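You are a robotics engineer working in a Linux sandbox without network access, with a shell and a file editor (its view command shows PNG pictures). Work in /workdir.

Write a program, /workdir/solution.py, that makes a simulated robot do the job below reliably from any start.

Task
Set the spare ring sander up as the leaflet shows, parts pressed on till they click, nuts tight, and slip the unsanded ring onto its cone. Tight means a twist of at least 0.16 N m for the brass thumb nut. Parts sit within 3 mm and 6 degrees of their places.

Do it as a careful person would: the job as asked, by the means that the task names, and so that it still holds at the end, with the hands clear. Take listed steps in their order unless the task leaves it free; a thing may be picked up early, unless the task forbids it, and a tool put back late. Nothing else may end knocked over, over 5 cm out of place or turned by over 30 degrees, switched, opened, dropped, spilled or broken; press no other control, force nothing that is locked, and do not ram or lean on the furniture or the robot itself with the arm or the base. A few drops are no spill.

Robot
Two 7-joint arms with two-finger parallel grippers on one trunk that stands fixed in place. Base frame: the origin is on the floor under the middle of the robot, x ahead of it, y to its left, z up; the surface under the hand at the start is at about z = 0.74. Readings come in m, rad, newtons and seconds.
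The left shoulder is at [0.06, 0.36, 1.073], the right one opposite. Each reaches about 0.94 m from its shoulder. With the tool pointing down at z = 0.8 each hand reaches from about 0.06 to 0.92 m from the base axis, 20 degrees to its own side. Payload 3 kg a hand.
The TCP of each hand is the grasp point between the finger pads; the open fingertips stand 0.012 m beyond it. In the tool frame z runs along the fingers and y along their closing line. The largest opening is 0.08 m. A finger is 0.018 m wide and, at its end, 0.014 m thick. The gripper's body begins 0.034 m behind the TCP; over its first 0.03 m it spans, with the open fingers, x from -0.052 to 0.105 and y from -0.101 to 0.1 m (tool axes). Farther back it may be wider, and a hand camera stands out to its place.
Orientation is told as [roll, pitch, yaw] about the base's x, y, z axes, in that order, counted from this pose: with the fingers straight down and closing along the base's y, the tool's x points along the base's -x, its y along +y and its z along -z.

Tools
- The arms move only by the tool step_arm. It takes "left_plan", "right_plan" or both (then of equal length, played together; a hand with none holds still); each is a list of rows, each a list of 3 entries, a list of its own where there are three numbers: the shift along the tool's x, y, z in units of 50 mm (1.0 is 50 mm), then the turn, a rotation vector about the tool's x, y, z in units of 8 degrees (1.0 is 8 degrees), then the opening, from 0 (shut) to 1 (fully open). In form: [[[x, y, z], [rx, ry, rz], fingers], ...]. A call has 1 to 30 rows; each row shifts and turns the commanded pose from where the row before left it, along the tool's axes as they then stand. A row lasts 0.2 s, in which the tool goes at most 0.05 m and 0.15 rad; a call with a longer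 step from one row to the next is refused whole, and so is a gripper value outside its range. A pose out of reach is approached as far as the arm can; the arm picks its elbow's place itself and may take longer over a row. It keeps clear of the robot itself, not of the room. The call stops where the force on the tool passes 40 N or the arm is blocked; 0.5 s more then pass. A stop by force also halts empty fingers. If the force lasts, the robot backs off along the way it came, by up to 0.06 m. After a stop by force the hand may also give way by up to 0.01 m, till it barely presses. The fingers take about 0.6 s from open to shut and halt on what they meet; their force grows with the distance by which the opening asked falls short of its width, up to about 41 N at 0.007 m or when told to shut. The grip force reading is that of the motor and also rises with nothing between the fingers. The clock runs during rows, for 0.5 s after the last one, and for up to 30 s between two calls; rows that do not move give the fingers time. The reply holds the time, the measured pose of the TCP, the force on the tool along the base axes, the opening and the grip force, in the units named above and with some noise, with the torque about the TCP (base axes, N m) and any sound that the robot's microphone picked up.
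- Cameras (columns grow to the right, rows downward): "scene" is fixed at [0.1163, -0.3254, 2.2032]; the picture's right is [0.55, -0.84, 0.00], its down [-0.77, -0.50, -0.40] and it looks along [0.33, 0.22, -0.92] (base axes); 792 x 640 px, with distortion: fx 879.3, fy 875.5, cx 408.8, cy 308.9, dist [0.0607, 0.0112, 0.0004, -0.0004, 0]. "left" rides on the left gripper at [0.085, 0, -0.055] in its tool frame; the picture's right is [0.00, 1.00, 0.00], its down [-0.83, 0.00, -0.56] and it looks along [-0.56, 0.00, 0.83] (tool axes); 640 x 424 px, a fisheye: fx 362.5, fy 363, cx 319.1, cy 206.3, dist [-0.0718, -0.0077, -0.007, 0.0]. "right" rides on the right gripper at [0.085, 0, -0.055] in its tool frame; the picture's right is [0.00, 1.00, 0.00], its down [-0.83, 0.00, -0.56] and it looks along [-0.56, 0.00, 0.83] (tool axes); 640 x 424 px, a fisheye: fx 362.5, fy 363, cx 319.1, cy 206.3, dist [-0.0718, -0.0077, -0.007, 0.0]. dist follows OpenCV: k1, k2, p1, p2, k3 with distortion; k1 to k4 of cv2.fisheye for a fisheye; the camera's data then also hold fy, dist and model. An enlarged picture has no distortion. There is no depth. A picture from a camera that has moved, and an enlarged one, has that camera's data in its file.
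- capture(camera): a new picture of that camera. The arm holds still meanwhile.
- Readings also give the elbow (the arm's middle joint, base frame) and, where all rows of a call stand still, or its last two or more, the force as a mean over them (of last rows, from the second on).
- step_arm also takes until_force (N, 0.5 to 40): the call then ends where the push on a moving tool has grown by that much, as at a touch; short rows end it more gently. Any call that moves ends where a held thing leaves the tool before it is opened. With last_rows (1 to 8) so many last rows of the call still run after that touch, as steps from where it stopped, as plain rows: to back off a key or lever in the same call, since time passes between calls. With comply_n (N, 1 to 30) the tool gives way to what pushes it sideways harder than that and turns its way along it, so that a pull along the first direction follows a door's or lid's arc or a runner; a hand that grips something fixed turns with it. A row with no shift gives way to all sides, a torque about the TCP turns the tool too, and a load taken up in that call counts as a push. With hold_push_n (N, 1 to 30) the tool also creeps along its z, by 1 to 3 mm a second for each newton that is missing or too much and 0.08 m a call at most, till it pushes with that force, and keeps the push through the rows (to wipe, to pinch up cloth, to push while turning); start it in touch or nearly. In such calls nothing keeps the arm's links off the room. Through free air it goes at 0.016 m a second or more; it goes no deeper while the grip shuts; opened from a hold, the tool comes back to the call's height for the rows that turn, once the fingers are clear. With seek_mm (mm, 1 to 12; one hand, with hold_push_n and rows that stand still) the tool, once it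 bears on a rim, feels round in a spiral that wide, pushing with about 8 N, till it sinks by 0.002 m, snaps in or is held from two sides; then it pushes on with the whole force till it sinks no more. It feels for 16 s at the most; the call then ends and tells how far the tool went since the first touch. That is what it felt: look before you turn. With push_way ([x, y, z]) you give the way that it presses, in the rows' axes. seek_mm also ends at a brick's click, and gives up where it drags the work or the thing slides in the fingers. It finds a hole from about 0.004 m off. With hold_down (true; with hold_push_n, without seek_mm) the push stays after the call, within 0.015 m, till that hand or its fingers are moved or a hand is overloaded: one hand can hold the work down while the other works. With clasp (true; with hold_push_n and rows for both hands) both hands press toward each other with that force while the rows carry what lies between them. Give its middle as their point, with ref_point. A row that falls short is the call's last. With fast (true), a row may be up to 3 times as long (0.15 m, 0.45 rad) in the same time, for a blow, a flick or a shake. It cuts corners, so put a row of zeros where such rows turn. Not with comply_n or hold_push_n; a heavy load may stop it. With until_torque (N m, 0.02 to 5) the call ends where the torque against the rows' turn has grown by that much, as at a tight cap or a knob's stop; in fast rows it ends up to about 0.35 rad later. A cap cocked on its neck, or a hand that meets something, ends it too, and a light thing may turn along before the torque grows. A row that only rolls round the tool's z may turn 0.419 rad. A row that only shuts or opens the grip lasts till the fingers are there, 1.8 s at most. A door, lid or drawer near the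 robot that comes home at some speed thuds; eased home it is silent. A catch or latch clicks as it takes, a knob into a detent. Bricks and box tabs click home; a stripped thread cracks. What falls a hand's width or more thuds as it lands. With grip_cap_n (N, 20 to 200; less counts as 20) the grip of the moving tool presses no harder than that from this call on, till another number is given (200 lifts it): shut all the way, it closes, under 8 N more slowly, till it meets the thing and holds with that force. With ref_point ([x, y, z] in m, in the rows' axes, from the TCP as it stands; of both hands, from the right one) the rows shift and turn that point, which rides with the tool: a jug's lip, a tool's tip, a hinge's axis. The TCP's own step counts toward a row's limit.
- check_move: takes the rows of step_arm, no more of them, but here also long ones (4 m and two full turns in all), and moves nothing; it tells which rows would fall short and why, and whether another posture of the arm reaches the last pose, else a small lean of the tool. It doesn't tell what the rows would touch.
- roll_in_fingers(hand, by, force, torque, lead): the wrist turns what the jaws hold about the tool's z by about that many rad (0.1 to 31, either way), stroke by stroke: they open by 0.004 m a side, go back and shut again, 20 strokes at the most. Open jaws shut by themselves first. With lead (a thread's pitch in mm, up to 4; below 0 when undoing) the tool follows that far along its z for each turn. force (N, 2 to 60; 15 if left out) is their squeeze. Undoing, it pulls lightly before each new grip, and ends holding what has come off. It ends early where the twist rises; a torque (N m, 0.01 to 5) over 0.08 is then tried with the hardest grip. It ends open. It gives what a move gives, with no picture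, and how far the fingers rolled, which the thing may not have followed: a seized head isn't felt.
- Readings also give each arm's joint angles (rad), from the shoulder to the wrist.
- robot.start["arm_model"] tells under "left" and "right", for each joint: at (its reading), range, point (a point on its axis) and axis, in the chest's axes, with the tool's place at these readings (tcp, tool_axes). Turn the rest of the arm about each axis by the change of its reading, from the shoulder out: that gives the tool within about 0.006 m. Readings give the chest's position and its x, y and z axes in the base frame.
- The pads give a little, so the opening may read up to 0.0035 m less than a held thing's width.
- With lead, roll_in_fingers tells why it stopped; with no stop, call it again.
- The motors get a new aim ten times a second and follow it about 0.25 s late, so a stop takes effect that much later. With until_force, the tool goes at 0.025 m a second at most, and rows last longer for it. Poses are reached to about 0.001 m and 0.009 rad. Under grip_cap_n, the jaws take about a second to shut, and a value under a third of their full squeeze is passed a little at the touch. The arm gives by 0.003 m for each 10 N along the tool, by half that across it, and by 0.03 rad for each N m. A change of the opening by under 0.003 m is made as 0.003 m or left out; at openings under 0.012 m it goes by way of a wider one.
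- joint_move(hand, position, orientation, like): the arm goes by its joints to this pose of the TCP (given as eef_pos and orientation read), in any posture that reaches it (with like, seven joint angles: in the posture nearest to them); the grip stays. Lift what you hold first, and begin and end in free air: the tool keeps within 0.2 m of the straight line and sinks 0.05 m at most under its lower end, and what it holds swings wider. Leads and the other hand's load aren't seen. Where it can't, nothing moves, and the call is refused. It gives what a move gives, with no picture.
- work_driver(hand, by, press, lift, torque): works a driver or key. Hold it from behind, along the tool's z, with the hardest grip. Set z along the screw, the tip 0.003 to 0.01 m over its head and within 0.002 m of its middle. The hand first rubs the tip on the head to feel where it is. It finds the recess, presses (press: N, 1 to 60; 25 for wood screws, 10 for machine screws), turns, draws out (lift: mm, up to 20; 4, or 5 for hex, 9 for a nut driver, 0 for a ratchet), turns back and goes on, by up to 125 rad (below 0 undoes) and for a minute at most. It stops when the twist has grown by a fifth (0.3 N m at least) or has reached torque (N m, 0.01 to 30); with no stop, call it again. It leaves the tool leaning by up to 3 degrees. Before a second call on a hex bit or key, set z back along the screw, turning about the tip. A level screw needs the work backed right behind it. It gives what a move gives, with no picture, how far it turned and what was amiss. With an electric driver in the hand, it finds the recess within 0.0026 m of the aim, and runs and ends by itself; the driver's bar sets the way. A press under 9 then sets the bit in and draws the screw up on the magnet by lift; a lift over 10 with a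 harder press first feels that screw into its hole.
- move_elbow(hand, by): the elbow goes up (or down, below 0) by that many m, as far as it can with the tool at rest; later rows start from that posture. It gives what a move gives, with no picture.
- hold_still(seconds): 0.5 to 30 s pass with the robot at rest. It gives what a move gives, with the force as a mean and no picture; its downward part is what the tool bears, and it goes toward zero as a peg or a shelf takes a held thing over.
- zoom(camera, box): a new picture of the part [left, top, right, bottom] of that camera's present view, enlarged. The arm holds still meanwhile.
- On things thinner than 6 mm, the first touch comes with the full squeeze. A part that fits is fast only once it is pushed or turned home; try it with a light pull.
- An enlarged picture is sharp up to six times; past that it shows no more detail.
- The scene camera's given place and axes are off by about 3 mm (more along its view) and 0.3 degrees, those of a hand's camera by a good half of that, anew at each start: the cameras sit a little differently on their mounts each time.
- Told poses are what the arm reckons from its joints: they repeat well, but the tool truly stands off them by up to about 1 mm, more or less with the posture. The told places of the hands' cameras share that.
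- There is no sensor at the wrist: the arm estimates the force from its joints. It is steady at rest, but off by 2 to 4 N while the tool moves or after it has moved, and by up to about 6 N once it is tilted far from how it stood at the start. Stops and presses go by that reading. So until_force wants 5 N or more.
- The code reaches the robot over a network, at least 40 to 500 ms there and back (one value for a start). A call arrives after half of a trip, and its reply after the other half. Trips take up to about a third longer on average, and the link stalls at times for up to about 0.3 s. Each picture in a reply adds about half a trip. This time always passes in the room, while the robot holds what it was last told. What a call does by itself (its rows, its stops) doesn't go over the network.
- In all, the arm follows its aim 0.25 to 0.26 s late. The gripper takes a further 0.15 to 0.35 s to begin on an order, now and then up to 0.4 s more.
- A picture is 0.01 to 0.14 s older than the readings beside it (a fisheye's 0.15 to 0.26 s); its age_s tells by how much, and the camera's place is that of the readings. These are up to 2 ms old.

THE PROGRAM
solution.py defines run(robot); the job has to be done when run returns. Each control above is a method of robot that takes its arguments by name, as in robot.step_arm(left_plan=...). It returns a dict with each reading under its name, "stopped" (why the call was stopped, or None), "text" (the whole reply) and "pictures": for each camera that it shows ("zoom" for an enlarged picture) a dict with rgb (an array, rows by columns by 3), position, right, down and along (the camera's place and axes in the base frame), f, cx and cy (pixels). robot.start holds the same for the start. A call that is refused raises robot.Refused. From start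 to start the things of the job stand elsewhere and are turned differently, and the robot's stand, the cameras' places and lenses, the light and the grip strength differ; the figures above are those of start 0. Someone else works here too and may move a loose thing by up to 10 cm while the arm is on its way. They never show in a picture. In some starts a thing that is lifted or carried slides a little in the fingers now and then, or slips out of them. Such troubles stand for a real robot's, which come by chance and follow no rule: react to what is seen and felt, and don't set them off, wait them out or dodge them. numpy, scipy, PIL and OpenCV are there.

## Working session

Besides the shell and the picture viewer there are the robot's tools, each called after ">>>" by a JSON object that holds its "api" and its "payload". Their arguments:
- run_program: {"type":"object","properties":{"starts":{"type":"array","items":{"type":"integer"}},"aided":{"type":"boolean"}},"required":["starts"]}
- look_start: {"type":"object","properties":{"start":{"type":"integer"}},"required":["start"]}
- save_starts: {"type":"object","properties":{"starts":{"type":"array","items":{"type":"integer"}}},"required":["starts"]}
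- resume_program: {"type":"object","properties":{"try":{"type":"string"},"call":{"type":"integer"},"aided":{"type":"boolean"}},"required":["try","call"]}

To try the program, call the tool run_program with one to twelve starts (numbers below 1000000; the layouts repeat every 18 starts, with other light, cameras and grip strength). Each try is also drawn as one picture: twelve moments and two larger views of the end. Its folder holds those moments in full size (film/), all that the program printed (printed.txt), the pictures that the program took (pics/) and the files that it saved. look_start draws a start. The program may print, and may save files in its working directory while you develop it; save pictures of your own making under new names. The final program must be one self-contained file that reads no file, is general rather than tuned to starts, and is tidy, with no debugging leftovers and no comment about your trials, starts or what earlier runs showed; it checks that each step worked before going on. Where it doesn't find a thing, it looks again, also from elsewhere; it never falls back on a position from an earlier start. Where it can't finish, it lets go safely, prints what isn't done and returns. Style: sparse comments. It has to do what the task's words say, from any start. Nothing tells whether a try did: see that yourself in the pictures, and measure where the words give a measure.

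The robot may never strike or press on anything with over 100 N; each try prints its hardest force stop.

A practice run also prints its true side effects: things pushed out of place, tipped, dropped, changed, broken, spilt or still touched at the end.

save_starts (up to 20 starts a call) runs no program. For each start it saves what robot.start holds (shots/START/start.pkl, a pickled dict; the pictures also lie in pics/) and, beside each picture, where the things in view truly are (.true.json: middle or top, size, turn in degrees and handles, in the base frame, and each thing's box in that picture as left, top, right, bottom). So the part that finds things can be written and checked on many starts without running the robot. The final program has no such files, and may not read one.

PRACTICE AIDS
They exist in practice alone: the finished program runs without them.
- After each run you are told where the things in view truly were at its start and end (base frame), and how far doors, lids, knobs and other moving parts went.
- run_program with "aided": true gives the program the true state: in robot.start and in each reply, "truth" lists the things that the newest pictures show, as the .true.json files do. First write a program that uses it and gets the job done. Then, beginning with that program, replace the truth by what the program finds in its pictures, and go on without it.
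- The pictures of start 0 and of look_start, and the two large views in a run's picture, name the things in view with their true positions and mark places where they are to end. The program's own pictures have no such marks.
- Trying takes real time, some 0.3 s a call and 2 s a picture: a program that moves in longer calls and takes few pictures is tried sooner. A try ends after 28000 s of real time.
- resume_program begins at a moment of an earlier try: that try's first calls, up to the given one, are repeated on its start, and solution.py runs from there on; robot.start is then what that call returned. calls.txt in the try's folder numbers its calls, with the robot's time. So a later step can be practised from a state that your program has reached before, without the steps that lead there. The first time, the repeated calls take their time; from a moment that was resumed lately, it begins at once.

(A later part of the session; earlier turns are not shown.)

```bash
cd /workdir; cat src/e_plan.py
```

```text
# ---------------------------------------------------------------- planning

class Part:
    def __init__(self, seat):
        self.seat, self.kind = seat, seat.kind
        self.frame = self.hint = self.site = None
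        self.share, self.presses, self.failures = 0.6, 0, []
        self.placed = self.fast = self.done = False

    def points(self):
        return apply(self.frame, self.kind.points)


class Bench:
    """What stands where, and the ways through it."""

    def __init__(self):
        self.motor, self.leaflets = pose((0, 0, 0.74)), None
        self.parts = [Part(seat) for seat in SEATS]

    @property
    def level(self):
        return self.motor[2, 3]

    def place_motor(self, frame):
        self.motor, self.leaflets = frame, self.leaflets or []
        for part in self.parts:
            if part.seat.pocket is not None:
                part.frame = frame @ part.seat.pocket

    def open_ground(self, place):
        """Whether a thing at that place is neither a print on the leaflet nor a thing of the other job."""
        return all(distance(shapes, at, place[None])[0] > 0
                   for shapes, at in [(KEEP_OFF, self.motor), *((LEAFLET, each) for each in self.leaflets)])

    def solids(self, but=None, fixed=(*MOTOR, *RACK, *KEEP_OFF)):
        if self.leaflets is None:
            return []
        parts = [(part.kind.shapes, part.frame) for part in self.parts if part.frame is not None and part is not but]
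        return [(fixed, self.motor), *((LEAFLET, frame) for frame in self.leaflets), *parts]

    def room(self, points, radii, solids, within=0.02):
        nearest = np.minimum(points[..., 2] - self.level, within)
        for shapes, frame in solids:
            nearest = np.minimum(nearest, distance(shapes, frame, points, within))
        return (nearest - radii).min(-1)

    def clearance(self, arm, hands, gap, solids, every=1):
        """The room that hand and arm keep at each pose, beyond what they need."""
        wrist, elbow, _ = posture(arm.side, hands)
        links = np.stack([hands[:, :3, 3] - hands[:, :3, 2] * back for back in (0.2, 0.25)]
                         + [wrist + (elbow - wrist) * share for share in (0, 0.2, 0.4, 0.6)], 1)
        return np.minimum(self.room(apply(hands, hand_points(gap)[::every]), HAND_ROOM[::every], solids),
                          self.room(links, 0.068, solids, 0.085))

    def laden(self, arm, hands, gaps):
        """The same, with what the hand holds or else with the fingers at any of these openings."""
        solids = self.solids()
        if not arm.load:
            return np.min([self.clearance(arm, hands, gap, solids) for gap in gaps], 0)
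        points = apply(hands @ inverse(arm.grip), arm.load.kind.points)
        return np.minimum(self.clearance(arm, hands, arm.opening, solids), self.room(points, 2 * MM, solids))

    def route(self, arm, goal):
        """Poses that take the hand and its load to `goal` by the lowest free way."""
        start, gaps = arm.aim, [arm.gap, arm.opening] if abs(arm.gap - arm.opening) > 2 * MM else [arm.gap]
        STATE['goal'] = goal  #DEV

        def above(end, height, draw):
            home = unit((arm.shoulder - end[:3, 3]) * (1, 1, 0))
            return shifted(end, Z * max(0, height - end[2, 3]) + home * draw)

        def upright(end):
            out = unit((end[:3, 3] - arm.shoulder) * (1, 1, 0))
            axes = turn(swing(end[:3, 2], -Z)) @ end[:3, :3]
            return pose(np.r_[(arm.shoulder + 0.5 * out)[:2], self.level + 0.32], axes)

        ends = np.array([start, goal])
        end_room, end_reach = self.laden(arm, ends, gaps), posture(arm.side, ends)[2].min()
        vias = [[]] + [[above(start, height, draws[0]), above(goal, height, draws[1])]
                       for draws in ((0, 0), (0.06, 0), (0, 0.06), (0.1, 0.1), (0.22, 0.22))
                       for height in self.level + np.array([0.08, 0.13, 0.19, 0.26, 0.32, 0.4])]
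        exits = [[end, end @ pose(-Z * 0.06), above(end, end[2, 3] + 0.08, 0), above(end, end[2, 3] + 0.04, 0.08)]
                 for end in ends]
        vias += [[out, upright(start), upright(goal), back] for out, back in itertools.product(*exits)]
        for wanted, via in itertools.product((10 * MM, 4 * MM, MM, -3 * MM), vias):
            for long_way in (False, True):
                corners = [start, *via, goal]
                legs = [(*pair, long_way and k == len(via) // 2) for k, pair in enumerate(zip(corners, corners[1:]))]
                hands = np.vstack([glide(*leg, stride=0.015) for leg in legs])
                if posture(arm.side, hands)[2].min() < min(0, end_reach - 0.05):
                    continue
                away = length(hands[:, None, :3, 3] - ends[:, :3, 3], axis=-1)
                needed = np.minimum(wanted, (end_room + 0.15 * away).min(1) - MM)
                if all((self.laden(arm, hands[k::4], gaps) >= needed[k::4]).all() for k in (2, 0, 1, 3) if k < len(hands)):
                    moves = [glide(*leg) for leg in legs if sum(apart(*leg[:2])) > 1e-4]
                    if wanted < 4 * MM or len(via) > 2: log('route', wanted / MM, len(via), long_way)  #DEV
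                    return [hand for move in moves for hand in (*move, move[-1])] or [goal]
        raise NoWay('there is no free way for the hand')

    def viewpoint(self, arm, points, but=None, axes=None, unlike=None, span=None):
        """The cost and pose of a good view of the points, with the hand in `axes` if given; `unlike` is an eye
        to keep away from."""
        middle = points.mean(0)
        span = span or max(0.14, 2.5 * length(points - middle, axis=1).max())
        points = points[::len(points) // 40 + 1]
        if axes is None:
            aims = [(0.5 * s, 0, 1) for s in (BOTH if arm.load else [0])]
            axes = [leaning(yaw * DEG, tilt * DEG) for yaw in range(0, 360, 30) for tilt in (-20, 0, 17, 34, 50)]
        else:
            aims, axes = [(u, v, 1) for u in (0, -0.35, 0.35) for v in (0, -0.2, -0.36, 0.2)], [axes]
        options = [(pose(middle - each @ apply(CAMERA, unit(np.array([aim])) * span * far)[0], each),
                    2 * (far - 1) + 0.5 * length(aim[:2])) for each in axes for aim in aims for far in (1, 1.3, 1.7)]
        hands, costs = (np.array(each) for each in zip(*options))
        eyes = (hands @ CAMERA)[:, :3, 3]
        costs += 2 * (1 - unit(eyes - middle)[:, 2]) + 2 * length(hands[:, :3, 3] - arm.pose[:3, 3], axis=1)
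        costs += 0.3 * length(turn_of(arm.pose[:3, :3].T @ hands[:, :3, :3]), axis=1)
        if unlike is not None:
            costs += 10 * np.maximum(0, 0.5 - length(swing(unit(eyes - middle), unit(unlike - middle)), axis=1))
        costs[(posture(arm.side, hands)[2] < 0.2) | (hands[:, 2, 3] < self.level + 0.07)] = np.inf
        best = np.inf, None
        for k in np.argsort(costs):
            if costs[k] >= best[0]:
                break
            if self.laden(arm, hands[k:k + 1], (FULL_GAP, 0))[0] > 10 * MM:
                hiders = self.solids(but) + arm.solids(hands[k], arm.opening if arm.load else FULL_GAP)
                cost = costs[k] + 6 * (1 - in_view(points, eyes[k], hiders, 0).mean())
                best = min(best, (cost, hands[k]), key=lambda each: each[0])
        return best

    def stance(self, arms, hands, gap, part, stroke, off):
        """The first arm and pose from which the hand can come in along `stroke` and touch the part alone;
        the part was seen `off` the axis of its seat."""
        for slack, hand, arm in itertools.product((0, 1.5 * MM), hands, arms):
            ends = shifted(hand, np.array([0 * stroke, -stroke]))
            if posture(arm.side, ends)[2].min() > 0.3 and self.clearance(arm, shifted(ends, -off), gap, self.solids(part)).min() > -slack:
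                return arm, ends
        raise NoWay('the hand cannot get at it')

    def free_spots(self, part, near):
        """Places on the bench with room round them, those on the way between the points `near` first."""
        grid = np.array([(x, y, 0) for x in np.arange(-0.34, 0.1, 0.03) for y in np.arange(-0.46, 0.47, 0.03)])
        grid = apply(self.motor, grid)
        room = np.min([distance(shapes, frame, grid + Z * height, 0.2) for shapes, frame in self.solids(part)
                       for height in (0.005, 0.088)], axis=0) - part.kind.size
        costs = sum(length((grid - point)[:, :2], axis=1) for point in near) - 4 * np.minimum(room, 0.09)
        costs += 3 * np.maximum(0, grid[:, 0] - 0.7) + 3 * np.maximum(0, 0.42 - grid[:, 0])
        spots = []
        for k in np.argsort(costs):
            if room[k] > 0.03 and all(length(grid[k] - spot) > 0.1 for spot in spots):
                spots.append(grid[k])
        return spots[:8]


class Choices:
    """What each grip costs an arm with the part at each of `frames`; clashes are looked for only when needed."""

    def __init__(self, bench, arm, part, frames, seated=False, extra=0.0, held=False):
        self.bench, self.arm, self.part, self.frames, self.seated = bench, arm, part, frames, seated
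        kind = part.kind
        self.grips, self.widths = (arm.grip[None], np.array([arm.width])) if held else (kind.grips, kind.widths)
        lean = np.arccos(np.clip(-frames[:, 2, :3] @ self.grips[:, :3, 2].T, -1, 1))
        self.costs = np.full(lean.shape, np.inf)
        rows, columns = np.nonzero((lean < 64 * DEG) & np.isfinite(extra))
        hands = frames[rows] @ self.grips[columns]
        low = np.minimum((hands[:, 2] @ HAND_CORNERS.T).min(1) - 5 * MM, (hands[:, 2] @ PAD_CORNERS.T).min(1) - MM)
        reach = posture(arm.side, hands)[2]
        costs = 1.5 * lean[rows, columns] ** 2 + 3 * np.maximum(0, 0.6 - reach) + (0 if held else kind.costs[columns] / 2)
        for failed, hand in part.failures:
            costs += 0.7 * (failed is arm) * alike(hands, hand)
        self.costs[rows, columns] = np.where((low > bench.level) & (reach > 0.15), costs, np.inf)
        self.costs += extra
        self.best, self.exits = self.costs.min(0), {}

    def confirm(self, grip):
        """Whether the grip's best frame is known to be free; if not, it is looked into."""
        row = self.costs[:, grip].argmin()
        if (row, grip) in self.exits:
            return True
        room, self.exits[row, grip] = self.way_out(self.frames[row], self.grips[grip], self.widths[grip])
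        self.costs[row, grip] += max(0, 1 - room / (3 * MM)) ** 2 if room > 0 else np.inf
        self.best[grip] = self.costs[:, grip].min()
        if len(self.exits) == 25:
            self.sift()
        return False

    def sift(self):
        """Strikes out at one go the grips in which a few points of the hand clash already."""
        solids = self.bench.solids(self.part)
        spread = np.sign(hand_points(0.1)[:, 1] - hand_points(0)[:, 1])[:, None] * Y / 2
        for some in (np.s_[::60], np.s_[7::17]):
            rows, columns = np.nonzero(np.isfinite(self.costs))
            points = hand_points(SPARE)[some] + self.widths[columns, None, None] * spread[some]
            clash = self.bench.room(apply(self.frames[rows] @ self.grips[columns], points), HAND_ROOM[some], solids, 5 * MM) <= 0
            self.costs[rows[clash], columns[clash]] = np.inf
        self.best = self.costs.min(0)

    def way_out(self, frame, grip, width):
        """The room left at the grip and on the best way from it, and the poses of that way."""
        bench, arm, kind, seat = self.bench, self.arm, self.part.kind, self.part.seat
        hand, others = frame @ grip, bench.solids(self.part)
        everything = [*others, (kind.shapes, frame)]
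        if bench.room(apply(hand, hand_points(width + SPARE)), HAND_ROOM, everything, 6 * MM) <= 0:
            return 0, None
        entry = np.linspace(0, seat.depth + 14 * MM, 6) if self.seated else np.zeros(1)
        hands = shifted(hand, entry[:, None] * (bench.motor[:3, :3] @ seat.way))
        room = bench.clearance(arm, hands, width, others).min() * (posture(arm.side, hands)[2].min() > 0.1)
        back = -hand[:3, 2]
        for out in (Z, back, unit(back * (1, 1, 0) + 0.2 * Z)) if room > 0 else ():
            hands = shifted(hand, np.r_[[0 * Z], Z * 0.01 + np.linspace(0, 0.05, 5)[:, None] * out])
            free = min(room, bench.clearance(arm, hands, width + SPARE, everything).min())
            if free > 0 and posture(arm.side, hands)[2].min() > 0 and (
                    self.seated or bench.room(apply(hands[1:] @ inverse(grip), kind.points), MM, others).min() > 0):
                return free, hands[[0, 1, -1]]
        return 0, None

    def forbid(self, frame):
        self.costs[alike(self.frames, frame)] = np.inf
        self.best = self.costs.min(0)

    def chosen(self, grip):
        row = self.costs[:, grip].argmin()
        return self.frames[row], self.exits[row, grip]


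class Move:
    """One carry: the arm, its grip, the way out from the part, the part's next frame and the way out from that."""

    def __init__(self, cost, take, put, grip):
        self.cost, self.arm, self.seated, self.width = cost, put.arm, put.seated, put.widths[grip]
        self.grip, self.source = put.grips[grip], take.chosen(grip)[1]
        self.frame, self.target = put.chosen(grip)


def pair_up(take, put, limit=np.inf):
    """The cheapest carry between two sets of choices, or None."""
    while True:
        costs = take.best + put.best
        grip = costs.argmin()
        if costs[grip] >= limit:
            return None
        if take.confirm(grip) and put.confirm(grip):
            return Move(costs[grip], take, put, grip)


def best_of(takes, puts, limit=12):
    best = None
    for take, put in zip(takes, puts):
        best = pair_up(take, put, best.cost if best else limit) or best
    return best


def plan(bench, arms, part):
    """The next carry for a part: to its seat if one grip serves both ends, else to a better place on the bench;
    None if the hand cannot get at it."""
    kind = part.kind
    goals = bench.motor @ part.seat.frame @ kind.twins
    extra = np.zeros((len(goals), 1))
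    if kind.reverse is not None:
        goals, extra = np.r_[goals, goals @ pose(axes=turn(kind.reverse))], np.r_[extra, extra + 3]
    fits = [Choices(bench, arm, part, goals, True, extra + 0.5 * k) for k, arm in enumerate(arms)]

    def grabs(frame):
        return [Choices(bench, arm, part, kind.lying(frame, bench.level) @ kind.twins) for arm in arms]

    def lay(takes, rest, spots, leads_on):
        for place in spots:
            frames, costs = kind.set_down(rest, place)
            puts = [Choices(bench, take.arm, part, frames, extra=costs[:, None] + np.where(take.best < np.inf, 0.5 * k, np.inf))
                    for k, take in enumerate(takes)]
            for _ in range(5):
                move = best_of(takes, puts)
                if not move or leads_on(move.frame):
                    break
                for put in puts:
                    put.forbid(move.frame)
                move = None
            if move:
                return move
        return None

    takes = [Choices(bench, arm, part, part.frame @ kind.twins) for arm in arms]
    move = best_of(takes, fits)
    if not move and best_of(takes, takes, 20):
        spots, handiest = bench.free_spots(part, [part.frame[:3, 3], goals[0, :3, 3]]), kind.rests[0]
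        move = lay(takes, handiest, spots, lambda frame: best_of(grabs(frame), fits, 3))
        for rest in kind.rests[1:]:
            move = move or lay(takes, rest, spots, lambda frame: lay(grabs(frame), handiest, spots[:3], lambda _: True))
    return move


def rake_shifts(bench, part):
    """Slides over the bench that bring the part into more open ground or nearer, as (gain, shift), best first."""
    middle, tall = part.frame[:3, 3], bench.solids(part, (*CASING, *SHAFT, *STUB, *KEEP_OFF))

    def ease(places):
        room = np.min([distance(shapes, frame, places + Z * height, 0.1) for shapes, frame in tall for height in (0, 0.06)], 0)
        far = np.min([length(places - SHOULDER * (1, side, 1), axis=-1) for side in BOTH], 0)
        return room - np.maximum(0, far - 0.76)

    angles, spans = np.arange(0, 360, 15)[:, None] * DEG, np.arange(9) * 0.01
    ways = unit(turn(angles * Z) @ part.frame[:3, np.abs(part.frame[2, :3]).argmin()] * (1, 1, 0))
    shifts = ways[:, None] * spans[:, None]
    room = bench.room(part.points() + Z * 3 * MM + shifts[:, :, None], 0, bench.solids(part), 4 * MM)
    gains = ease(middle + shifts) - ease(middle[None]) + 0.1 * spans
    gains *= np.cumprod(room > room[:, :1] - MM, 1) * (1 - 0.6 * (not part.kind.round) * np.sin(2 * angles) ** 4)
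    found = [(row[k], each[k]) for row, each in zip(gains, shifts) for k in {row.argmax(), row[:4].argmax()}]
    return sorted((each for each in found if each[0] > 8 * MM), key=lambda each: -each[0])


def rake_stroke(bench, arm, grip, part):
    """The best slide that the taper's tip can give the part: its gain, then the shift and the hand's poses
    above the stroke, at its start and at its end."""
    tip = np.r_[part.frame[:2, 3], bench.level + np.clip(1.2 * (part.frame[2, 3] - bench.level), 7 * MM, 16 * MM)]
    points = part.points()[part.points()[:, 2] > tip[2] - 3 * MM] - tip
    spine = np.arange(-67.5, 68, 7.5)[:, None] * MM * Z
    radii = np.minimum(8.1 * MM - 0.096 * spine[:, 2], 11.6 * MM)
    limits = np.array([1, 1, np.pi, 0 if part.kind.round else 9 * MM])

    def judge(trials, shift):
        """Scores and strokes of trials: the taper's slant and spin, and its tip's place across the part."""
        way, axes = unit(shift), turn(trials[:, :3] * (1, 1, 0)) @ DOWN @ turn(trials[:, 2:3] * Z)
        ups, overhang = -axes[:, None, :, 2], -axes[:, :, 2] @ way
        back = (points[:, 2] * (overhang[:, None] / ups[..., 2] + 0.1) - points @ way).max(1, keepdims=True) + 6 * MM
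        path = (tip + trials[:, 3:] * np.cross(Z, way) - back * way)[:, None] + np.linspace(0, 1, 4)[:, None] * (shift + 5 * MM * way)
        tapers = pose(np.concatenate([path[:, ::3] + 0.05 * ups, path], 1) + 67.5 * MM * ups, axes[:, None])
        strokes = tapers @ grip
        lean, reach = np.arccos(np.clip(-strokes[:, 0, 2, 2], -1, 1)), posture(arm.side, strokes)[2].min(1)
        slant = length(trials[:, :2], axis=1)
        able = (lean < 66 * DEG) & (reach > 0.2) & (overhang < 0.5) & (slant < 1)
        room = np.full(len(trials), -np.inf)
        room[able] = np.min([bench.room(apply(tapers[able], spine), radii + 2 * MM, bench.solids(part)).min(1),
                             *(bench.clearance(arm, strokes[able, k], 23 * MM, bench.solids(), 3) for k in (2, 5))], 0)
        costs = slant ** 2 + lean ** 2 + 2 * np.maximum(0, overhang) + 3 * np.maximum(0, 0.6 - reach) + 60 * np.abs(trials[:, 3])
        return np.minimum(room, 8 * MM) / (2 * MM) - costs, strokes

    for gain, shift in rake_shifts(bench, part):
        trials = RANDOM.uniform(-1, 1, (2500, 4)) * limits
        for spread in (0.1, 0.05, 0.03, 0):
            scores, strokes = judge(trials, shift)
            best = np.argsort(-scores)[:12]
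            trials = np.r_[trials[best], trials[best].repeat(12, 0) + RANDOM.normal(size=(144, 4)) * limits * (1, 1, 0.5, 3) * spread]
            trials[:, 3] = trials[:, 3].clip(-limits[3], limits[3])
        for score, stroke in zip(scores[best], strokes[best]):
            if score > -4 and bench.clearance(arm, stroke, 23 * MM, bench.solids()).min() > 0:
                return gain, (shift, *stroke[[0, 2, -1]])
    return 0, None


def rake_grip(bench, arms, taper, part):
    """The move that takes the taper as nearly along the fingers as can be, with the arm that rakes best."""
    best = 0, None
    for arm in arms:
        take = Choices(bench, arm, taper, taper.frame @ TAPER.twins, extra=8 * (1 - TAPER.grips[:, 2, 2]) + 60 * (TAPER.grips[:, 2, 3] + 0.06))
        if move := pair_up(take, take):
            best = max(best, (rake_stroke(bench, arm, move.grip, part)[0], move), key=lambda each: each[0])
    return best[1]
```

```bash
cd /workdir; cat src/d_arm.py; cat src/z_dev.py
```

```text
# ---------------------------------------------------------------- arms

UPPER_ARM, FOREARM, FOREARM_SLANT = 0.3266, 0.3928, 12.1 * DEG
FULL_GAP = 0.08
SHOULDER = np.array([0.06, 0.36, 1.073])
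PLAIN_POSTURE = [0, 0.4, 0, 1.5, 0, 1.3, 0]


class Trouble(Exception):
    """A step has not worked."""


class NoWay(Trouble):
    """The hand cannot be brought to a place."""


def posture(side, hands):
    """Wrist and elbow with the elbow up, and the least room (rad, or 2 cm of reach) left to a limit of the arm."""
    way, shoulder = hands[..., :3, 2], SHOULDER * (1, side, 1)
    wrist = flange = hands[..., :3, 3] - 0.207 * way
    for _ in range(5):
        span = length(wrist - shoulder, axis=-1, keepdims=True)
        ahead = (wrist - shoulder) / span
        up = unit(across(Z, ahead))
        bend = np.arccos(np.clip((span ** 2 + FOREARM ** 2 - UPPER_ARM ** 2) / (2 * span * FOREARM), -1, 1))
        fore = ahead * np.cos(bend + FOREARM_SLANT) - up * np.sin(bend + FOREARM_SLANT)
        out = unit(across(fore, way))
        before, wrist = wrist, flange - 0.088 * out
    elbow = wrist - FOREARM * (ahead * np.cos(bend) - up * np.sin(bend))
    twist = np.arccos(np.clip((unit(np.cross(way, fore)) * np.cross(ahead, up)).sum(-1), -1, 1))
    pitch = np.arccos(np.clip((fore * way).sum(-1), -1, 1))
    back = -hands[..., :3, 0]
    roll = side * np.arctan2((np.cross(back, out) * way).sum(-1), (back * out).sum(-1))
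    roll = (roll + 0.785 + np.pi) % (2 * np.pi) - np.pi
    stretch = (UPPER_ARM + FOREARM - length(wrist - shoulder, axis=-1)) / 0.02
    folded = 2.5 * (pitch - 0.17) - length(wrist - before, axis=-1) / 0.03
    return wrist, elbow, np.min([stretch, 2.0 - twist, folded, 3.0 - pitch, 2.8 - np.abs(roll)], axis=0)


def leaning(yaw, tilt):
    return turn(Z * yaw) @ DOWN @ turn(Y * tilt)


def glide(start, end, long_way=False, stride=0.04):
    """Poses from one to the other on a straight line, the lean and the yaw changing evenly."""
    leans = [swing(-Z, frame[:3, 2]) for frame in (start, end)]
    yaws = [turn_of(turn(-lean) @ frame[:3, :3] @ DOWN)[2] for lean, frame in zip(leans, (start, end))]
    spin = (yaws[1] - yaws[0] + np.pi) % (2 * np.pi) - np.pi
    spin -= long_way * np.sign(spin) * 2 * np.pi
    shift = end[:3, 3] - start[:3, 3]
    count = int(max(length(shift) / stride, np.hypot(spin, length(leans[1] - leans[0])) / 0.12)) + 1
    share = np.arange(1, count + 1)[:, None] / count
    axes = turn(leans[0] + share * (leans[1] - leans[0])) @ turn(Z * (yaws[0] + share * spin)) @ DOWN
    return pose(start[:3, 3] + share * shift, axes)


def apart(one, other):
    """Distance and angle between two frames."""
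    return length(one[:3, 3] - other[:3, 3]), length(turn_of(one[:3, :3].T @ other[:3, :3]))


def alike(frames, frame):
    """Which frames are turned much as that one."""
    return (frames[:, :3, :3] * frame[:3, :3]).sum((1, 2)) > 2.8


class Arm:
    def __init__(self, robot, name):
        self.robot, self.name, self.side = robot, name, 1 if name == 'left' else -1
        self.shoulder, self.lens = SHOULDER * (1, self.side, 1), Picture(robot.start['pictures'][name])
        self.eye, self.gap, self.clicks = CAMERA, FULL_GAP, 0
        self.load, self.grip, self.width = None, None, 0
        self.read(robot.start)
        self.aim = self.pose

    def listen(self, reply):
        sounds = ' '.join(line for line in reply['text'].splitlines() if 'heard' in line)
        self.clicks += sounds.count('snap') - sounds.count('pop')

    def read(self, reply):
        axes = Rotation.from_euler('xyz', reply[self.name + '_orientation']).as_matrix() @ DOWN
        self.pose = pose(reply[self.name + '_eef_pos'], axes)
        self.opening, self.force = reply[self.name + '_opening'], np.array(reply[self.name + '_ft_force'])
        yaw, pitch = reply[self.name + '_joint angles'][:2]
        self.wound = abs(yaw) > 1.6 and pitch < 0  # the shoulder is turned back to front
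        self.listen(reply)
        trace(self, reply)  #DEV
        if self.load and (self.opening < 0.4 * self.width or 'left the tool' in (reply['stopped'] or '')):
            self.load.hint, self.load, self.aim = self.pose[:3, 3], None, self.pose
            raise Trouble('it slipped out of the fingers')
        return reply['stopped']

    def follow(self, poses, pace=0.048, rest=0, **options):
        """Moves through the poses at `pace` a row; gives the reason if it was stopped.

        Rows count from the commanded pose, `aim`, and are taken to 0.1 mm."""
        rows, aims = [], [self.aim]
        for there in [*poses, *[None] * rest]:
            there = aims[-1] if there is None else there
            shift, angle = apart(aims[-1], there)
            for left in range(int(max(shift / pace, angle / 0.147)) + 1, 0, -1):
                step = inverse(aims[-1]) @ there
                step = np.r_[np.round(step[:3, 3] / left, 4), np.round(turn_of(step) / left, 3)]
                rows.append([(step[:3] / 0.05).tolist(), (step[3:] / (8 * DEG)).tolist(), self.gap / FULL_GAP])
                aims.append(aims[-1] @ nudge(step))
        for first in range(0, len(rows), 30):
            reply = self.robot.step_arm(**{self.name + '_plan': rows[first:first + 30]}, **options)
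            stopped = self.read(reply)
            if not stopped and 'out of reach' in reply['text'] and apart(self.pose, aims[:first + 31][-1])[0] > 8 * MM:
                self.aim = self.pose
                raise NoWay(f'the {self.name} arm fell short')
            if stopped:
                self.aim = self.pose
                return stopped
        self.aim = aims[-1]
        if not options and apart(aims[0], self.aim)[0] > 0.02:
            off = inverse(self.aim) @ self.pose
            astray = length(off[:3, 3]) > 1.6 * MM or length(turn_of(off)) > 1.2 * DEG
            log('off', (self.pose - self.aim)[:3, 3] / MM, length(turn_of(off)) / DEG, to='log.txt' if astray else 'calls.log')  #DEV
            self.aim = self.aim @ nudge(np.r_[off[:3, 3], turn_of(off)] * (1 if astray else 0.3))
        return None

    def move(self, poses, pace=0.048, **options):
        stopped = self.follow(poses, pace, **options)
        if stopped:
            raise Trouble(f'the {self.name} arm was stopped: {stopped}')

    def straighten(self):
        """Goes by the joints to a place high over the bench, in the plain posture."""
        with suppress(self.robot.Refused):
            self.read(self.robot.joint_move(hand=self.name, position=[0.68, 0.42 * self.side, 1.14],
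                                            orientation=[0, 0, 0], like=PLAIN_POSTURE))
            self.aim = self.pose

    def set_gap(self, gap, **options):
        self.gap = min(gap, FULL_GAP)
        self.follow([], rest=1, **options)

    def approach(self, goal, force, pace=1.5 * MM):
        """Goes toward `goal`, giving way sideways, until it is resisted with `force` or something clicks;
        gives the distance left."""
        way, clicks, left = unit((goal - self.aim)[:3, 3]), self.clicks, np.inf
        for _ in range(6):
            stopped = self.follow([goal], pace, rest=2, until_force=force)
            before, left = left, (goal - self.pose)[:3, 3] @ way
            log('approach left', left / MM, 'side', ((self.pose - goal)[:3, 3] + way * left) / MM, 'of', force, 'F', self.force, bool(stopped))  #DEV
            if stopped and 'as much as was asked' in stopped:
                self.aim = shifted(goal, -way * left)
            if not stopped or self.clicks > clicks or before - left < MM:
                break
            goal = pose(self.pose[:3, 3] + way * left, goal[:3, :3])
        return left

    def push(self, way, force, travel, aside=0 * Z):
        """Pushes along `way`, harder by steps up to `force`, until something clicks or gives by `travel`.

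        The arm yields least toward its shoulder, so the aim is steered to keep the push straight; the tool is
        led onto the line that runs `aside` from where it begins."""
        clicks, idle, start = self.clicks, self.force, self.pose[:3, 3]
        out = unit(start - self.shoulder)
        give = (0.55 * np.eye(3) - 0.33 * np.outer(out, out)) * MM
        for wanted in (*range(7, force - 1, 4), force, force, force):
            step = give @ (wanted * way + self.force - idle) * 0.85 + across(start + aside - self.pose[:3, 3], way) * 0.6
            stopped = self.follow([shifted(self.aim, step)], 1.2 * MM, rest=3)
            log('push', wanted, 'F', self.force - idle, 'went', (self.pose[:3, 3] - start) / MM, 'aim', (self.aim - self.pose)[:3, 3] / MM)  #DEV
            if stopped or self.clicks > clicks or (self.pose[:3, 3] - start) @ way > travel:
                break
        self.follow([pose(self.pose[:3, 3], self.aim[:3, :3])], 4 * MM, rest=2)

    def feel(self, way):
        """Feels round for the opening while pushing along `way`."""
        self.follow([], rest=3, hold_push_n=10, seek_mm=3, push_way=(way @ self.pose[:3, :3]).tolist())
        self.aim = self.pose

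    def solids(self, hand, gap):
        """What hides things from the hand's own camera, the load last."""
        solids = [(HAND[1:2], hand), *((FINGER, hand @ frame) for frame in finger_frames(gap))]
        return solids + [(self.load.kind.shapes, hand @ inverse(self.grip))] if self.load else solids

    def picture(self, reply, key):
        picture = Picture(reply['pictures'][key])
        picture.hand = picture.told @ inverse(CAMERA)
        picture.frame = picture.hand @ self.eye
        picture.hiders = self.solids(picture.hand, self.opening)
        self.listen(reply)
        trace_picture(self, reply, picture)  #DEV
        return picture

    def capture(self):
        return self.picture(self.robot.capture(camera=self.name), self.name)

    def zoom(self, points, margin=6 * MM):
        """An enlarged picture of these points."""
        points = apply(inverse(self.pose @ self.eye), points)
        size = np.array(self.lens.rgb.shape[1::-1])
        pixels = np.clip(self.lens.project(points), 0, size)
        low, high = pixels.min(0), pixels.max(0)
        half = np.clip((high - low).max() / 2 + margin * self.lens.focal[0] / length(points.mean(0)), 40, 205)
        middle = np.clip((low + high) / 2, half, size - half).astype(int)
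        box = np.r_[middle - int(half), middle + int(half)].tolist()
        return self.picture(self.robot.zoom(camera=self.name, box=box), 'zoom')

    def calibrate(self):
        """Finds how the camera sits on the hand, from the edges of the finger pads."""
        sights = []
        for gap in (0.024, FULL_GAP):
            self.set_gap(gap)
            self.follow([], rest=1)
            lines = pad_lines(self.opening)
            points = apply(self.pose, np.vstack(lines[0].chains))
            for group in (points,) if gap < FULL_GAP else np.split(points.reshape(-1, 2, 2, 3), 2, axis=1):
                picture = self.zoom(group.reshape(-1, 3))
                picture.hiders = []
                sights.append(Sight(picture, lines, lambda six: (np.eye(4), CAMERA @ nudge(six)), step=0.7 * MM))
        six, share = max((fit(sights, [1.8 * MM, 1.8 * MM, 3 * MM] + [0.2 * DEG] * 3) for _ in range(4)),
                         key=lambda each: each[1])
        log('eye', self.name, np.round(six * 1000, 1), round(share, 2))  #DEV
        if share > 0.7:
            self.eye = CAMERA @ nudge(six)


import os, time, traceback  #DEV
KEEP_ON, SKIP, T0, STATE = True, (), time.time(), dict(t=0, truth=[], pic=0)  #DEV
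NAMES = dict(zip((CAPACITOR, COVER, NUT, FLANGE, DRUM, FELT, COLLAR, PAN, TAPER, CONE, CLAMP, RING), ('black capacitor', 'capacitor cover', 'brass thumb nut', 'steel flange', 'emery drum', 'hard felt wheel', 'black locking collar', 'blue dust pan', 'steel taper', 'sandpaper cone', 'brass clamp ring', 'unsanded ring')))  #DEV
def text(x):  #DEV
    if isinstance(x, (list, tuple, np.ndarray)): return '[' + ' '.join(text(e) for e in x) + ']'  #DEV
    return (f'{x:.2f}' if abs(x) < 10 else f'{x:.1f}') if isinstance(x, (float, np.floating)) else str(x)  #DEV
def log(*words, to='log.txt'):  #DEV
    if STATE['t']: open(to, 'a').write(f"{STATE['t']:.0f} " + ' '.join(text(w) for w in words) + '\n')  #DEV
def describe(h):  #DEV
    lean = swing(-Z, h[:3, 2]); yaw = turn_of(turn(-lean) @ h[:3, :3] @ DOWN)[2]; t = h[:3, :3].T @ lean  #DEV
    return f'{yaw/DEG:.0f}/{t[1]/DEG:.0f}' + (f'/{t[0]/DEG:.0f}' if abs(t[0]) > .02 else '')  #DEV
def trace(arm, reply):  #DEV
    STATE['t'], STATE['truth'] = reply['time_s'], reply.get('truth', STATE['truth'])  #DEV
    STATE['pic'] += STATE['t'] > 0  #DEV
    if time.time() - T0 > 11000: raise SystemExit('dev time limit')  #DEV
    extra = [l for l in reply['text'].splitlines() if not l.startswith(('left_', 'right_', 'chest', 'time_s', 'stops so far', 'truth')) and 'until_force' not in l]  #DEV
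    log(STATE['pic'], arm.name[0], arm.pose[:3, 3] / MM, describe(arm.pose), 'F', arm.force, 'op', arm.opening / MM, 'q', reply[arm.name + '_joint angles'], 'room', posture(arm.side, arm.pose)[2], 'elbow', (posture(arm.side, arm.pose)[1] - reply[arm.name + '_elbow']) / MM, 'W', round(time.time() - T0), extra, to='calls.log')  #DEV
    if any('heard' in l for l in extra): log('HEARD', [l for l in extra if 'heard' in l])  #DEV
    if reply.get('stopped') and 'as much as was asked' not in reply['stopped']: log('STOPPED', reply['stopped'][:150])  #DEV
def trace_picture(arm, reply, picture):  #DEV
    STATE['truth'] = reply.get('truth', []); STATE['pic'] += 1; picture.number = STATE['pic']  #DEV
    log(STATE['pic'], 'picture', to='calls.log')  #DEV
def audit(pictures, shapes, frame, six, share, sigma):  #DEV
    if not STATE['t']: return  #DEV
    kind = next((k for k in NAMES if k.shapes is shapes), None)  #DEV
    name = kind.name if kind else next(k for k, v in globals().items() if v is shapes)  #DEV
    true = [np.array(t['centre']) - frame[:3, 3] for t in STATE['truth'] if kind and t['name'] == NAMES[kind]]  #DEV
    numbers = [p.number for p in pictures]  #DEV
    log('fit', name, numbers, 'share', share, 'moved', six[:3] / MM, six[3:] / DEG, *(('true-est', min(true, key=length) / MM) if true else ('at', frame[:3, 3] / MM, turn_of(frame)[2] / DEG)))  #DEV
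    import json; open('fits.jsonl', 'a').write(json.dumps(dict(name=name, pics=numbers, share=share, sigma=list(map(float, sigma)), frame=frame.tolist(), cams=[p.frame.tolist() for p in pictures], hiders=[[f.tolist() for _, f in p.hiders] for p in pictures], true=(min(true, key=length) + frame[:3, 3]).tolist() if true else None)) + '\n')  #DEV
def hopeless(part, trouble):  #DEV
    part.troubles = getattr(part, 'troubles', 0) + 1  #DEV
    return KEEP_ON and ('no grip' in str(trouble) or 'not found' in str(trouble) or part.troubles >= 3)  #DEV
def skipped(part):  #DEV
    return part.kind.name in SKIP  #DEV
def dump(job):  #DEV
    import pickle; b = job.bench  #DEV
    pickle.dump(dict(motor=b.motor, leaflets=b.leaflets, frames=[p.frame for p in b.parts], goal=STATE.get('goal'), arms=[dict(name=a.name, side=a.side, aim=a.aim, pose=a.pose, gap=a.gap, opening=a.opening, load=a.load and b.parts.index(a.load), grip=a.grip, width=a.width) for a in job.arms]), open(f"state{STATE['t']:.0f}.pkl", 'wb'))  #DEV
def hand_solids(hand, gap): return [(HAND[1:2], hand), *((FINGER, hand @ frame) for frame in finger_frames(gap))]  #DEV
```

```bash
cd /workdir; cat src/c_vision.py
```

```text
# ---------------------------------------------------------------- pictures

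CAMERA = pose((0.085, 0, -0.055), np.c_[Y, (-0.8267, 0, -0.5627), (-0.5627, 0, 0.8267)])
BLUR = 0.15


class Picture:
    def __init__(self, data):
        self.rgb = np.asarray(data['rgb'], np.float32)
        self.told = pose(data['position'], Rotation.from_matrix(
            np.c_[data['right'], data['down'], data['along']]).as_matrix())
        self.focal = np.array([data['f'], data.get('fy', data['f'])])
        self.centre = np.array([data['cx'], data['cy']])
        self.fisheye = data['dist'] if data.get('model') == 'fisheye' else None
        self.frame = self.told
        self.hiders = []

    def project(self, points):
        """Pixels of points given in the camera's axes."""
        flat, depth = points[..., :2], points[..., 2:]
        if self.fisheye is None:
            return flat / np.maximum(depth, 1e-4) * self.focal + self.centre
        angle = np.arctan2(length(flat, axis=-1, keepdims=True), depth)
        angle = np.minimum(angle, 1.2)
        bent = angle * (1 + sum(k * angle ** (2 * i + 2) for i, k in enumerate(self.fisheye)))
        return unit(flat) * bent * self.focal + self.centre

    def pixels(self, points):
        return self.project(apply(inverse(self.frame), points))

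    def holds(self, pixels, margin=3):
        return ((pixels > margin) & (pixels < np.array(self.rgb.shape[1::-1]) - 1 - margin)).all(-1)

    def colours(self, pixels, image=None):
        pixels = pixels.astype(np.float32)
        return cv2.remap(self.rgb if image is None else image, pixels[..., 0], pixels[..., 1],
                         cv2.INTER_LINEAR, borderMode=cv2.BORDER_REPLICATE)

    def likeness(self, colours):
        """How much each pixel looks like a colour, or like one of several, from 0 to 1."""
        light = np.log(cv2.GaussianBlur(self.rgb, (0, 0), 0.8) + 6)
        tints = np.dstack([light.mean(2), light[..., 0] - light[..., 1], light[..., 2] - light[..., 1]])
        warmth = tints[..., 1] - tints[..., 2]
        low, high = np.percentile(warmth, (65, 95))
        wood = np.median(tints[(warmth >= low) & (warmth <= high)], axis=0)
        misses = [(((tints - wood - tint) / spread) ** 2).sum(2) for tint, spread in np.reshape(colours, (-1, 2, 3))]
        return (1 / (1 + np.min(misses, 0) ** 2 / 4)).astype(np.float32)

    def uncovered(self, solids):
        """1 at the pixels that none of the solids covers."""
        free = np.ones(self.rgb.shape[:2], np.float32)
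        for shapes, frame in [*solids, *self.hiders]:
            points = apply(inverse(self.frame) @ frame, skin(shapes, 5 * MM))
            pixels = self.project(points)
            shown = self.holds(pixels, -60) & (points[:, 2] > 0.01)
            for pixel, span in zip(pixels[shown], length(points[shown], axis=1)):
                cv2.circle(free, pixel.astype(int).tolist(), int(1 + 4 * MM * self.focal[0] / span), 0, -1)
        return free


def edge_maps(picture, solids, scale):
    """For eight directions, how plainly an edge runs that way near each pixel of the shrunk picture."""
    def shrunk(image):
        return cv2.resize(image, None, fx=scale, fy=scale, interpolation=cv2.INTER_AREA)

    small = shrunk(np.sqrt(picture.rgb + 8) * 16)
    down, right = np.gradient(cv2.GaussianBlur(small - 0.5 * small.mean(2, keepdims=True), (0, 0), 0.7), axis=(0, 1))
    slopes = np.array([length(down * np.cos(angle) - right * np.sin(angle), axis=2) for angle in np.arange(8) * np.pi / 8])
    slopes = np.maximum(slopes - np.roll(slopes, 4, 0), 0) * (slopes / (slopes.max(0) + 1e-6)) ** 4
    maps = np.array([cv2.GaussianBlur(cv2.dilate(each / (each + 3), np.ones((3, 3))), (0, 0), 1) for each in slopes])
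    free = shrunk(picture.uncovered(solids))
    return (maps - maps.mean(0)) * free + 0.1 * (1 - free)


def guesses(pictures, kind, place, solids):
    """Rough frames of a part within 3 cm of a place on the bench, best first; its edges are tried in every turn."""
    cell = kind.size / 25 + 0.3 * MM
    xs = np.arange(-0.03, 0.03, cell)
    offsets = np.stack(np.meshgrid(xs, xs, np.arange(0, 0.022, 2 * cell)), -1).reshape(-1, 3)
    frames = [kind.standing(axes, place) for axes in kind.postures]
    scores = np.zeros((len(frames), len(offsets)), np.float32) - 3 * offsets[:, 2]
    for picture in pictures:
        middle, eye = frames[0][None, :3, 3], picture.frame[:3, 3]
        scale = min(1, length(middle - eye) / picture.focal[0] / cell * 1.5)
        shifts = np.round((picture.pixels(middle + offsets) - picture.pixels(middle)) * scale).astype(int)
        pad, maps = np.abs(shifts).max(), edge_maps(picture, solids, scale)
        size = np.array(maps.shape[:0:-1])
        maps = np.pad(maps, ((0, 0), (2 * pad, 2 * pad), (2 * pad, 2 * pad)))
        for score, frame in zip(scores, frames):
            points, tangents = shown_edges(kind.shapes, (inverse(frame) @ picture.frame)[:3, 3], kind.size / 6)
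            pixels = picture.pixels(apply(frame, points))
            along = picture.pixels(apply(frame, points + 1e-4 * tangents)) - pixels
            ways = np.round(np.arctan2(along[:, 1], along[:, 0]) * 8 / np.pi).astype(int) % 8
            corners = np.clip(pixels * scale, -pad, size + pad - 1).astype(int) + pad
            met = sum(maps[way, v:v + 2 * pad + 1, u:u + 2 * pad + 1] for way, (u, v) in zip(ways, corners))
            score += met[shifts[:, 1] + pad, shifts[:, 0] + pad] / (len(points) + 25)
    found = []
    for k in np.argsort(-scores.max(1)):
        frame = shifted(frames[k], offsets[scores[k].argmax()])
        points = apply(frame, kind.points)
        lying_so = sum(other[2, :3] @ frame[2, :3] > 0.99 for other in found)
        if len(found) < 8 and lying_so < max(2, 6 // len(kind.rests)) and all(
                distance(kind.shapes, other, points).max() > 2 * cell for other in found):
            found.append(frame)
    return found


def spot(views, half, low, high, yaws, cell=3 * MM):
    """Patches of that half size on the level plane between two corners: (score, place, yaw), best first.
    `views` are (picture, likeness, uncovered)."""
    rim = 12 * MM
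    pad = int(length(half + rim) / cell) + 1
    xs, ys = (np.arange(-pad, (high[k] - low[k]) / cell + pad) * cell + low[k] for k in (0, 1))
    grid = np.stack(np.broadcast_arrays(xs[:, None], ys, low[2]), -1)
    met, seen = np.zeros((2, *grid.shape[:2]), np.float32)
    for picture, likeness, free in views:
        pixels = picture.pixels(grid)
        steep = unit(picture.frame[:3, 3] - grid)[..., 2]
        weight = picture.holds(pixels) * picture.colours(pixels, free) * steep ** 4
        met, seen = met + weight * picture.colours(pixels, likeness), seen + weight
    share = (met / (seen + 0.02)).astype(np.float32)
    around = np.stack(np.meshgrid(*[np.arange(-pad, pad + 1) * cell] * 2, indexing='ij'), -1)
    scores = []
    for yaw in yaws:
        beyond = (np.abs(around @ turn(Z * yaw)[:2, :2]) - half).max(-1)
        inside, outside = beyond < 0, (beyond > cell) & (beyond < rim + cell)
        scores.append(cv2.filter2D(share, -1, inside / inside.sum() - outside / outside.sum())[pad:-pad, pad:-pad])
    best = np.max(scores, axis=0)
    size = 2 * int(max(half) / cell) + 5
    peaks = np.argwhere((best >= cv2.dilate(best, np.ones((size, size)))) & (best > 0.12))
    found = [(best[i, j], grid[i + pad, j + pad], yaws[np.argmax([score[i, j] for score in scores])]) for i, j in peaks]
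    return sorted(found, key=lambda each: -each[0])


def label_upright(pictures, frame):
    """The capacitor's frame, turned so that its print stands upright on the -x face; None if no print shows."""
    label = np.zeros((50, 68), np.float32)
    for words, rows in (('8 uF', np.s_[3:23]), ('450 V', np.s_[32:47])):
        drawn = cv2.putText(np.zeros((80, 300), np.uint8), words, (5, 70), cv2.FONT_HERSHEY_SIMPLEX, 2, 255, 5)
        left, top, width, height = cv2.boundingRect(drawn)
        label[rows, 4:64] = cv2.resize(drawn[top:top + height, left:left + width], label[rows, 4:64].shape[::-1],
                                       interpolation=cv2.INTER_AREA)
    face = np.stack(np.broadcast_arrays(-13, np.arange(17, -17, -0.4), np.arange(18, -12, -0.4)[:, None]), -1) * MM

    def strokes(image):
        return cv2.GaussianBlur(image, (0, 0), 1.2) - cv2.GaussianBlur(image, (0, 0), 5)

    def match(picture, frame):
        if unit(picture.frame[:3, 3] - frame[:3, 3] + 13 * MM * frame[:3, 0]) @ frame[:3, 0] > -0.12:
            return 0
        image = picture.colours(picture.pixels(apply(frame, face))).mean(2)
        return cv2.matchTemplate(strokes(image), strokes(label), cv2.TM_CCOEFF_NORMED).max()

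    options = [frame @ pose(axes=turn(axis * np.pi)) for axis in (0 * X, X, Y, Z)]
    scores = [max(match(picture, option) for picture in pictures) for option in options]
    log('label', scores); STATE['label'] = scores  #DEV
    return options[np.argmax(scores)] if max(scores) > 0.5 else None


def in_view(points, eye, solids, margin):
    """Which points no solid hides from `eye`, or comes within `margin` of hiding."""
    ways, spans = unit(eye - points), length(eye - points, axis=1)
    gone, clear = np.full(len(points), 0.6 * MM), np.ones(len(points), bool)
    while (going := np.flatnonzero(clear & (gone < np.minimum(spans, 0.25)))).size:
        ahead = points[going] + ways[going] * gone[going, None]
        room = np.full(len(going), 0.03)
        for shapes, frame in solids:
            room = np.minimum(room, distance(shapes, frame, ahead))
        clear[going] = room > np.minimum(margin, 0.1 * gone[going] - 0.2 * MM)
        gone[going] += np.maximum(room + 0.5 * MM, np.minimum(0.4 * gone[going], 2 * MM))
    return clear


def shown_edges(shapes, eye, step):
    points, tangents = (np.vstack(each) for each in zip(*(shape.edges(eye, step) for shape in shapes if shape.seen)))
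    keep = in_view(points, eye, [(shapes, np.eye(4))], -0.15 * MM)
    return points[keep], tangents[keep]


class Sight:
    """A solid in a picture; `place` gives its frame and the camera's from the unknowns of a fit."""

    def __init__(self, picture, shapes, place, hiders=(), step=1.5 * MM):
        self.picture, self.shapes, self.place, self.step = picture, shapes, place, step
        self.hiders = [*hiders, *picture.hiders]

    def edges(self, frame, camera):
        points, tangents = shown_edges(self.shapes, (inverse(frame) @ camera)[:3, 3], self.step)
        keep = self.picture.holds(self.picture.project(apply(inverse(camera) @ frame, points)))
        keep[keep] = in_view(apply(frame, points[keep]), camera[:3, 3], self.hiders, 0.001)
        return points[keep], tangents[keep]

    def measure(self, unknowns, spread):
        """For each edge point: its motion per unknown, and the offsets (m) and strengths of edges near it."""
        def pixels(points, values):
            frame, camera = self.place(values)
            return self.picture.project(apply(inverse(camera) @ frame, points))

        frame, camera = self.place(unknowns)
        points, tangents = self.edges(frame, camera)
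        if not len(points):
            return np.zeros((0, len(unknowns))), np.zeros((0, 6)), np.zeros((0, 6)), np.zeros(0)
        at = pixels(points, unknowns)
        along = unit(pixels(points + 1e-4 * tangents, unknowns) - at)
        normal = along[:, ::-1] * (1, -1)
        pixel = length(apply(frame, points) - camera[:3, 3], axis=1) / self.picture.focal[0]
        motion = np.zeros((len(points), len(unknowns)))
        for k in np.flatnonzero(spread):
            moved = pixels(points, unknowns + 1e-5 * (np.arange(len(unknowns)) == k)) - at
            motion[:, k] = (moved * normal).sum(1) * pixel / 1e-5
        reach = int(np.clip(2.5 * np.median(length(motion * spread, axis=1) / pixel), 12, 200))
        steps = np.arange(-reach, reach + 1)
        strips = sum(self.picture.colours((at + side * along)[:, None] + steps[:, None] * normal[:, None])
                     for side in (-3, -1.5, 0, 1.5, 3)) / 5
        strips = cv2.GaussianBlur(np.sqrt(strips + 8) * 16, (7, 1), 1.0)
        change = (strips[:, 2:] - strips[:, :-2]) / 2
        grey = change.mean(2)
        slope = np.sqrt(grey ** 2 + 3 * ((change - grey[..., None]) ** 2).sum(2))
        before, here, after = slope[:, :-2], slope[:, 1:-1], slope[:, 2:]
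        peaks = np.where((here > before) & (here >= after), here ** 2 / (here ** 2 + 4), 0)
        offsets = steps[2:-2] + 0.5 * (after - before) / np.maximum(2 * here - before - after, 1e-6)
        best = np.argsort(-peaks * (1 - 0.3 * np.abs(steps[2:-2]) / reach), axis=1)[:, :6]
        offsets, peaks = (np.take_along_axis(each, best, 1) for each in (offsets, peaks))
        return motion, np.clip(offsets, -reach, reach) * pixel[:, None], peaks, pixel


def fit(sights, sigma, rounds=3):
    """The unknowns that lay the solids' edges on those of the pictures, and the share of edges met."""
    sigma = np.array(sigma, float)
    stiffness = np.maximum(sigma, 1e-9) ** -2.0
    unknowns, spread = np.zeros(len(sigma)), sigma
    for stage in range(rounds + 1):
        motion, offsets, strengths, pixel = (
            np.concatenate(each) for each in zip(*(sight.measure(unknowns, spread) for sight in sights)))
        if len(motion) < 12:
            return unknowns, 0.0
        wander, fine = np.median(length(motion * spread, axis=1)), np.maximum(0.12 * MM, 1.2 * pixel)

        def best(steps, slack, count, every=1):
            miss = ((steps @ motion[::every].T)[..., None] - offsets[::every]) / slack[::every, None]
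            met = (strengths[::every] / (1 + miss.astype(np.float32) ** 2)).max(2).mean(1)
            return steps[np.argsort(0.004 * (unknowns + steps) ** 2 @ stiffness - met)[:count]]

        steps = np.zeros((1, len(sigma)))
        if stage < rounds:
            trials = RANDOM.normal(size=(1200, len(sigma))) * spread
            steps = np.r_[steps, best(trials, np.maximum(0.2 * wander, pixel), 20, len(motion) // 200 + 1)]
        for loose in np.geomspace(max(1, 0.3 * wander / np.median(fine)), 1, 7):
            miss = offsets - (steps @ motion.T)[..., None]
            trust = strengths / (1 + (miss / (loose * fine[:, None])) ** 2) ** 2
            pick = trust.argmax(2)[..., None]
            miss, trust = (np.take_along_axis(each, pick, 2)[..., 0] for each in (miss, trust))
            weight = trust / (loose * fine) ** 2 * min(1, 40 * len(sights) / len(motion))
            steps += np.linalg.solve(motion.T * weight[:, None] @ motion + np.diag(stiffness),
                                     ((weight * miss) @ motion - (unknowns + steps) * stiffness)[..., None])[..., 0]
        step = best(steps, 1.5 * fine, 1)[0]
        unknowns, spread = unknowns + step, spread * 0.4
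    miss = (offsets - (motion @ step)[:, None]) / np.maximum(0.35 * MM, 1.5 * pixel)[:, None]
    return unknowns, float((strengths * (np.abs(miss) < 1)).max(1).mean())


def locate(pictures, shapes, frame, sigma, about=None, hiders=(), step=1.5 * MM):
    """Fits a solid near `frame`; sigma gives its freedom in mm and degrees along and round the axes of `about`.

    Its size is left a little free, as edges never lie quite where they seem to."""
    about = pose(frame[:3, 3]) if about is None else about
    rest = inverse(about) @ frame
    points = skin(shapes, 0.02)
    middle, half = (points.mean(0), np.ptp(points, axis=0) / 2) if len(points) else (0 * Z, np.ones(3))

    def place(values):
        swell = values[6:] / half
        return about @ nudge(values) @ rest @ pose(-middle * swell, np.diag(1 + swell))

    def sight(picture):
        return Sight(picture, shapes, lambda values: (place(values), picture.frame), hiders, step)

    values, share = fit([sight(picture) for picture in pictures], np.r_[sigma, [BLUR] * 3] * np.repeat([MM, DEG, MM], 3))
    audit(pictures, shapes, about @ nudge(values) @ rest, values, share, sigma)  #DEV
    return about @ nudge(values) @ rest, share


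def recognise(pictures, kind, place, solids):
    """The share of edges seen and the frame of the best match for a part near a place on the bench."""
    loose = kind.size / MM / 12

    def shown(frame):
        points = apply(frame, kind.points[::len(kind.points) // 40 + 1])
        seen = [each.holds(each.pixels(points)) & in_view(points, each.frame[:3, 3], solids + each.hiders, 0) for each in pictures]
        return min(1, np.mean(seen) / 0.6)

    def tried(guess):
        frame, share = locate(pictures, kind.shapes, guess, [1 + loose] * 3 + [5] * 3, hiders=solids)
        return share * shown(frame), frame

    share, frame = max(map(tried, guesses(pictures, kind, place, solids)), key=lambda each: each[0])
    level, lift = kind.lying(frame, place[2]), apply(frame, kind.points)[:, 2].min() - place[2]
    if apart(frame, level)[1] < 8 * DEG and lift < 4 * MM:
        level, level_share = locate(pictures, kind.shapes, level, (loose, loose, 0.6, 0, 0, 2), hiders=solids)
        frame = level if level_share > 0.7 * share else frame
    singly = [locate([each], kind.shapes, frame, [0.7] * 3 + [1] * 3, hiders=solids)[1] for each in pictures]
    return np.mean(singly) * shown(frame), shifted(frame, Z * max(0, place[2] - MM - apply(frame, kind.points)[:, 2].min()))
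```

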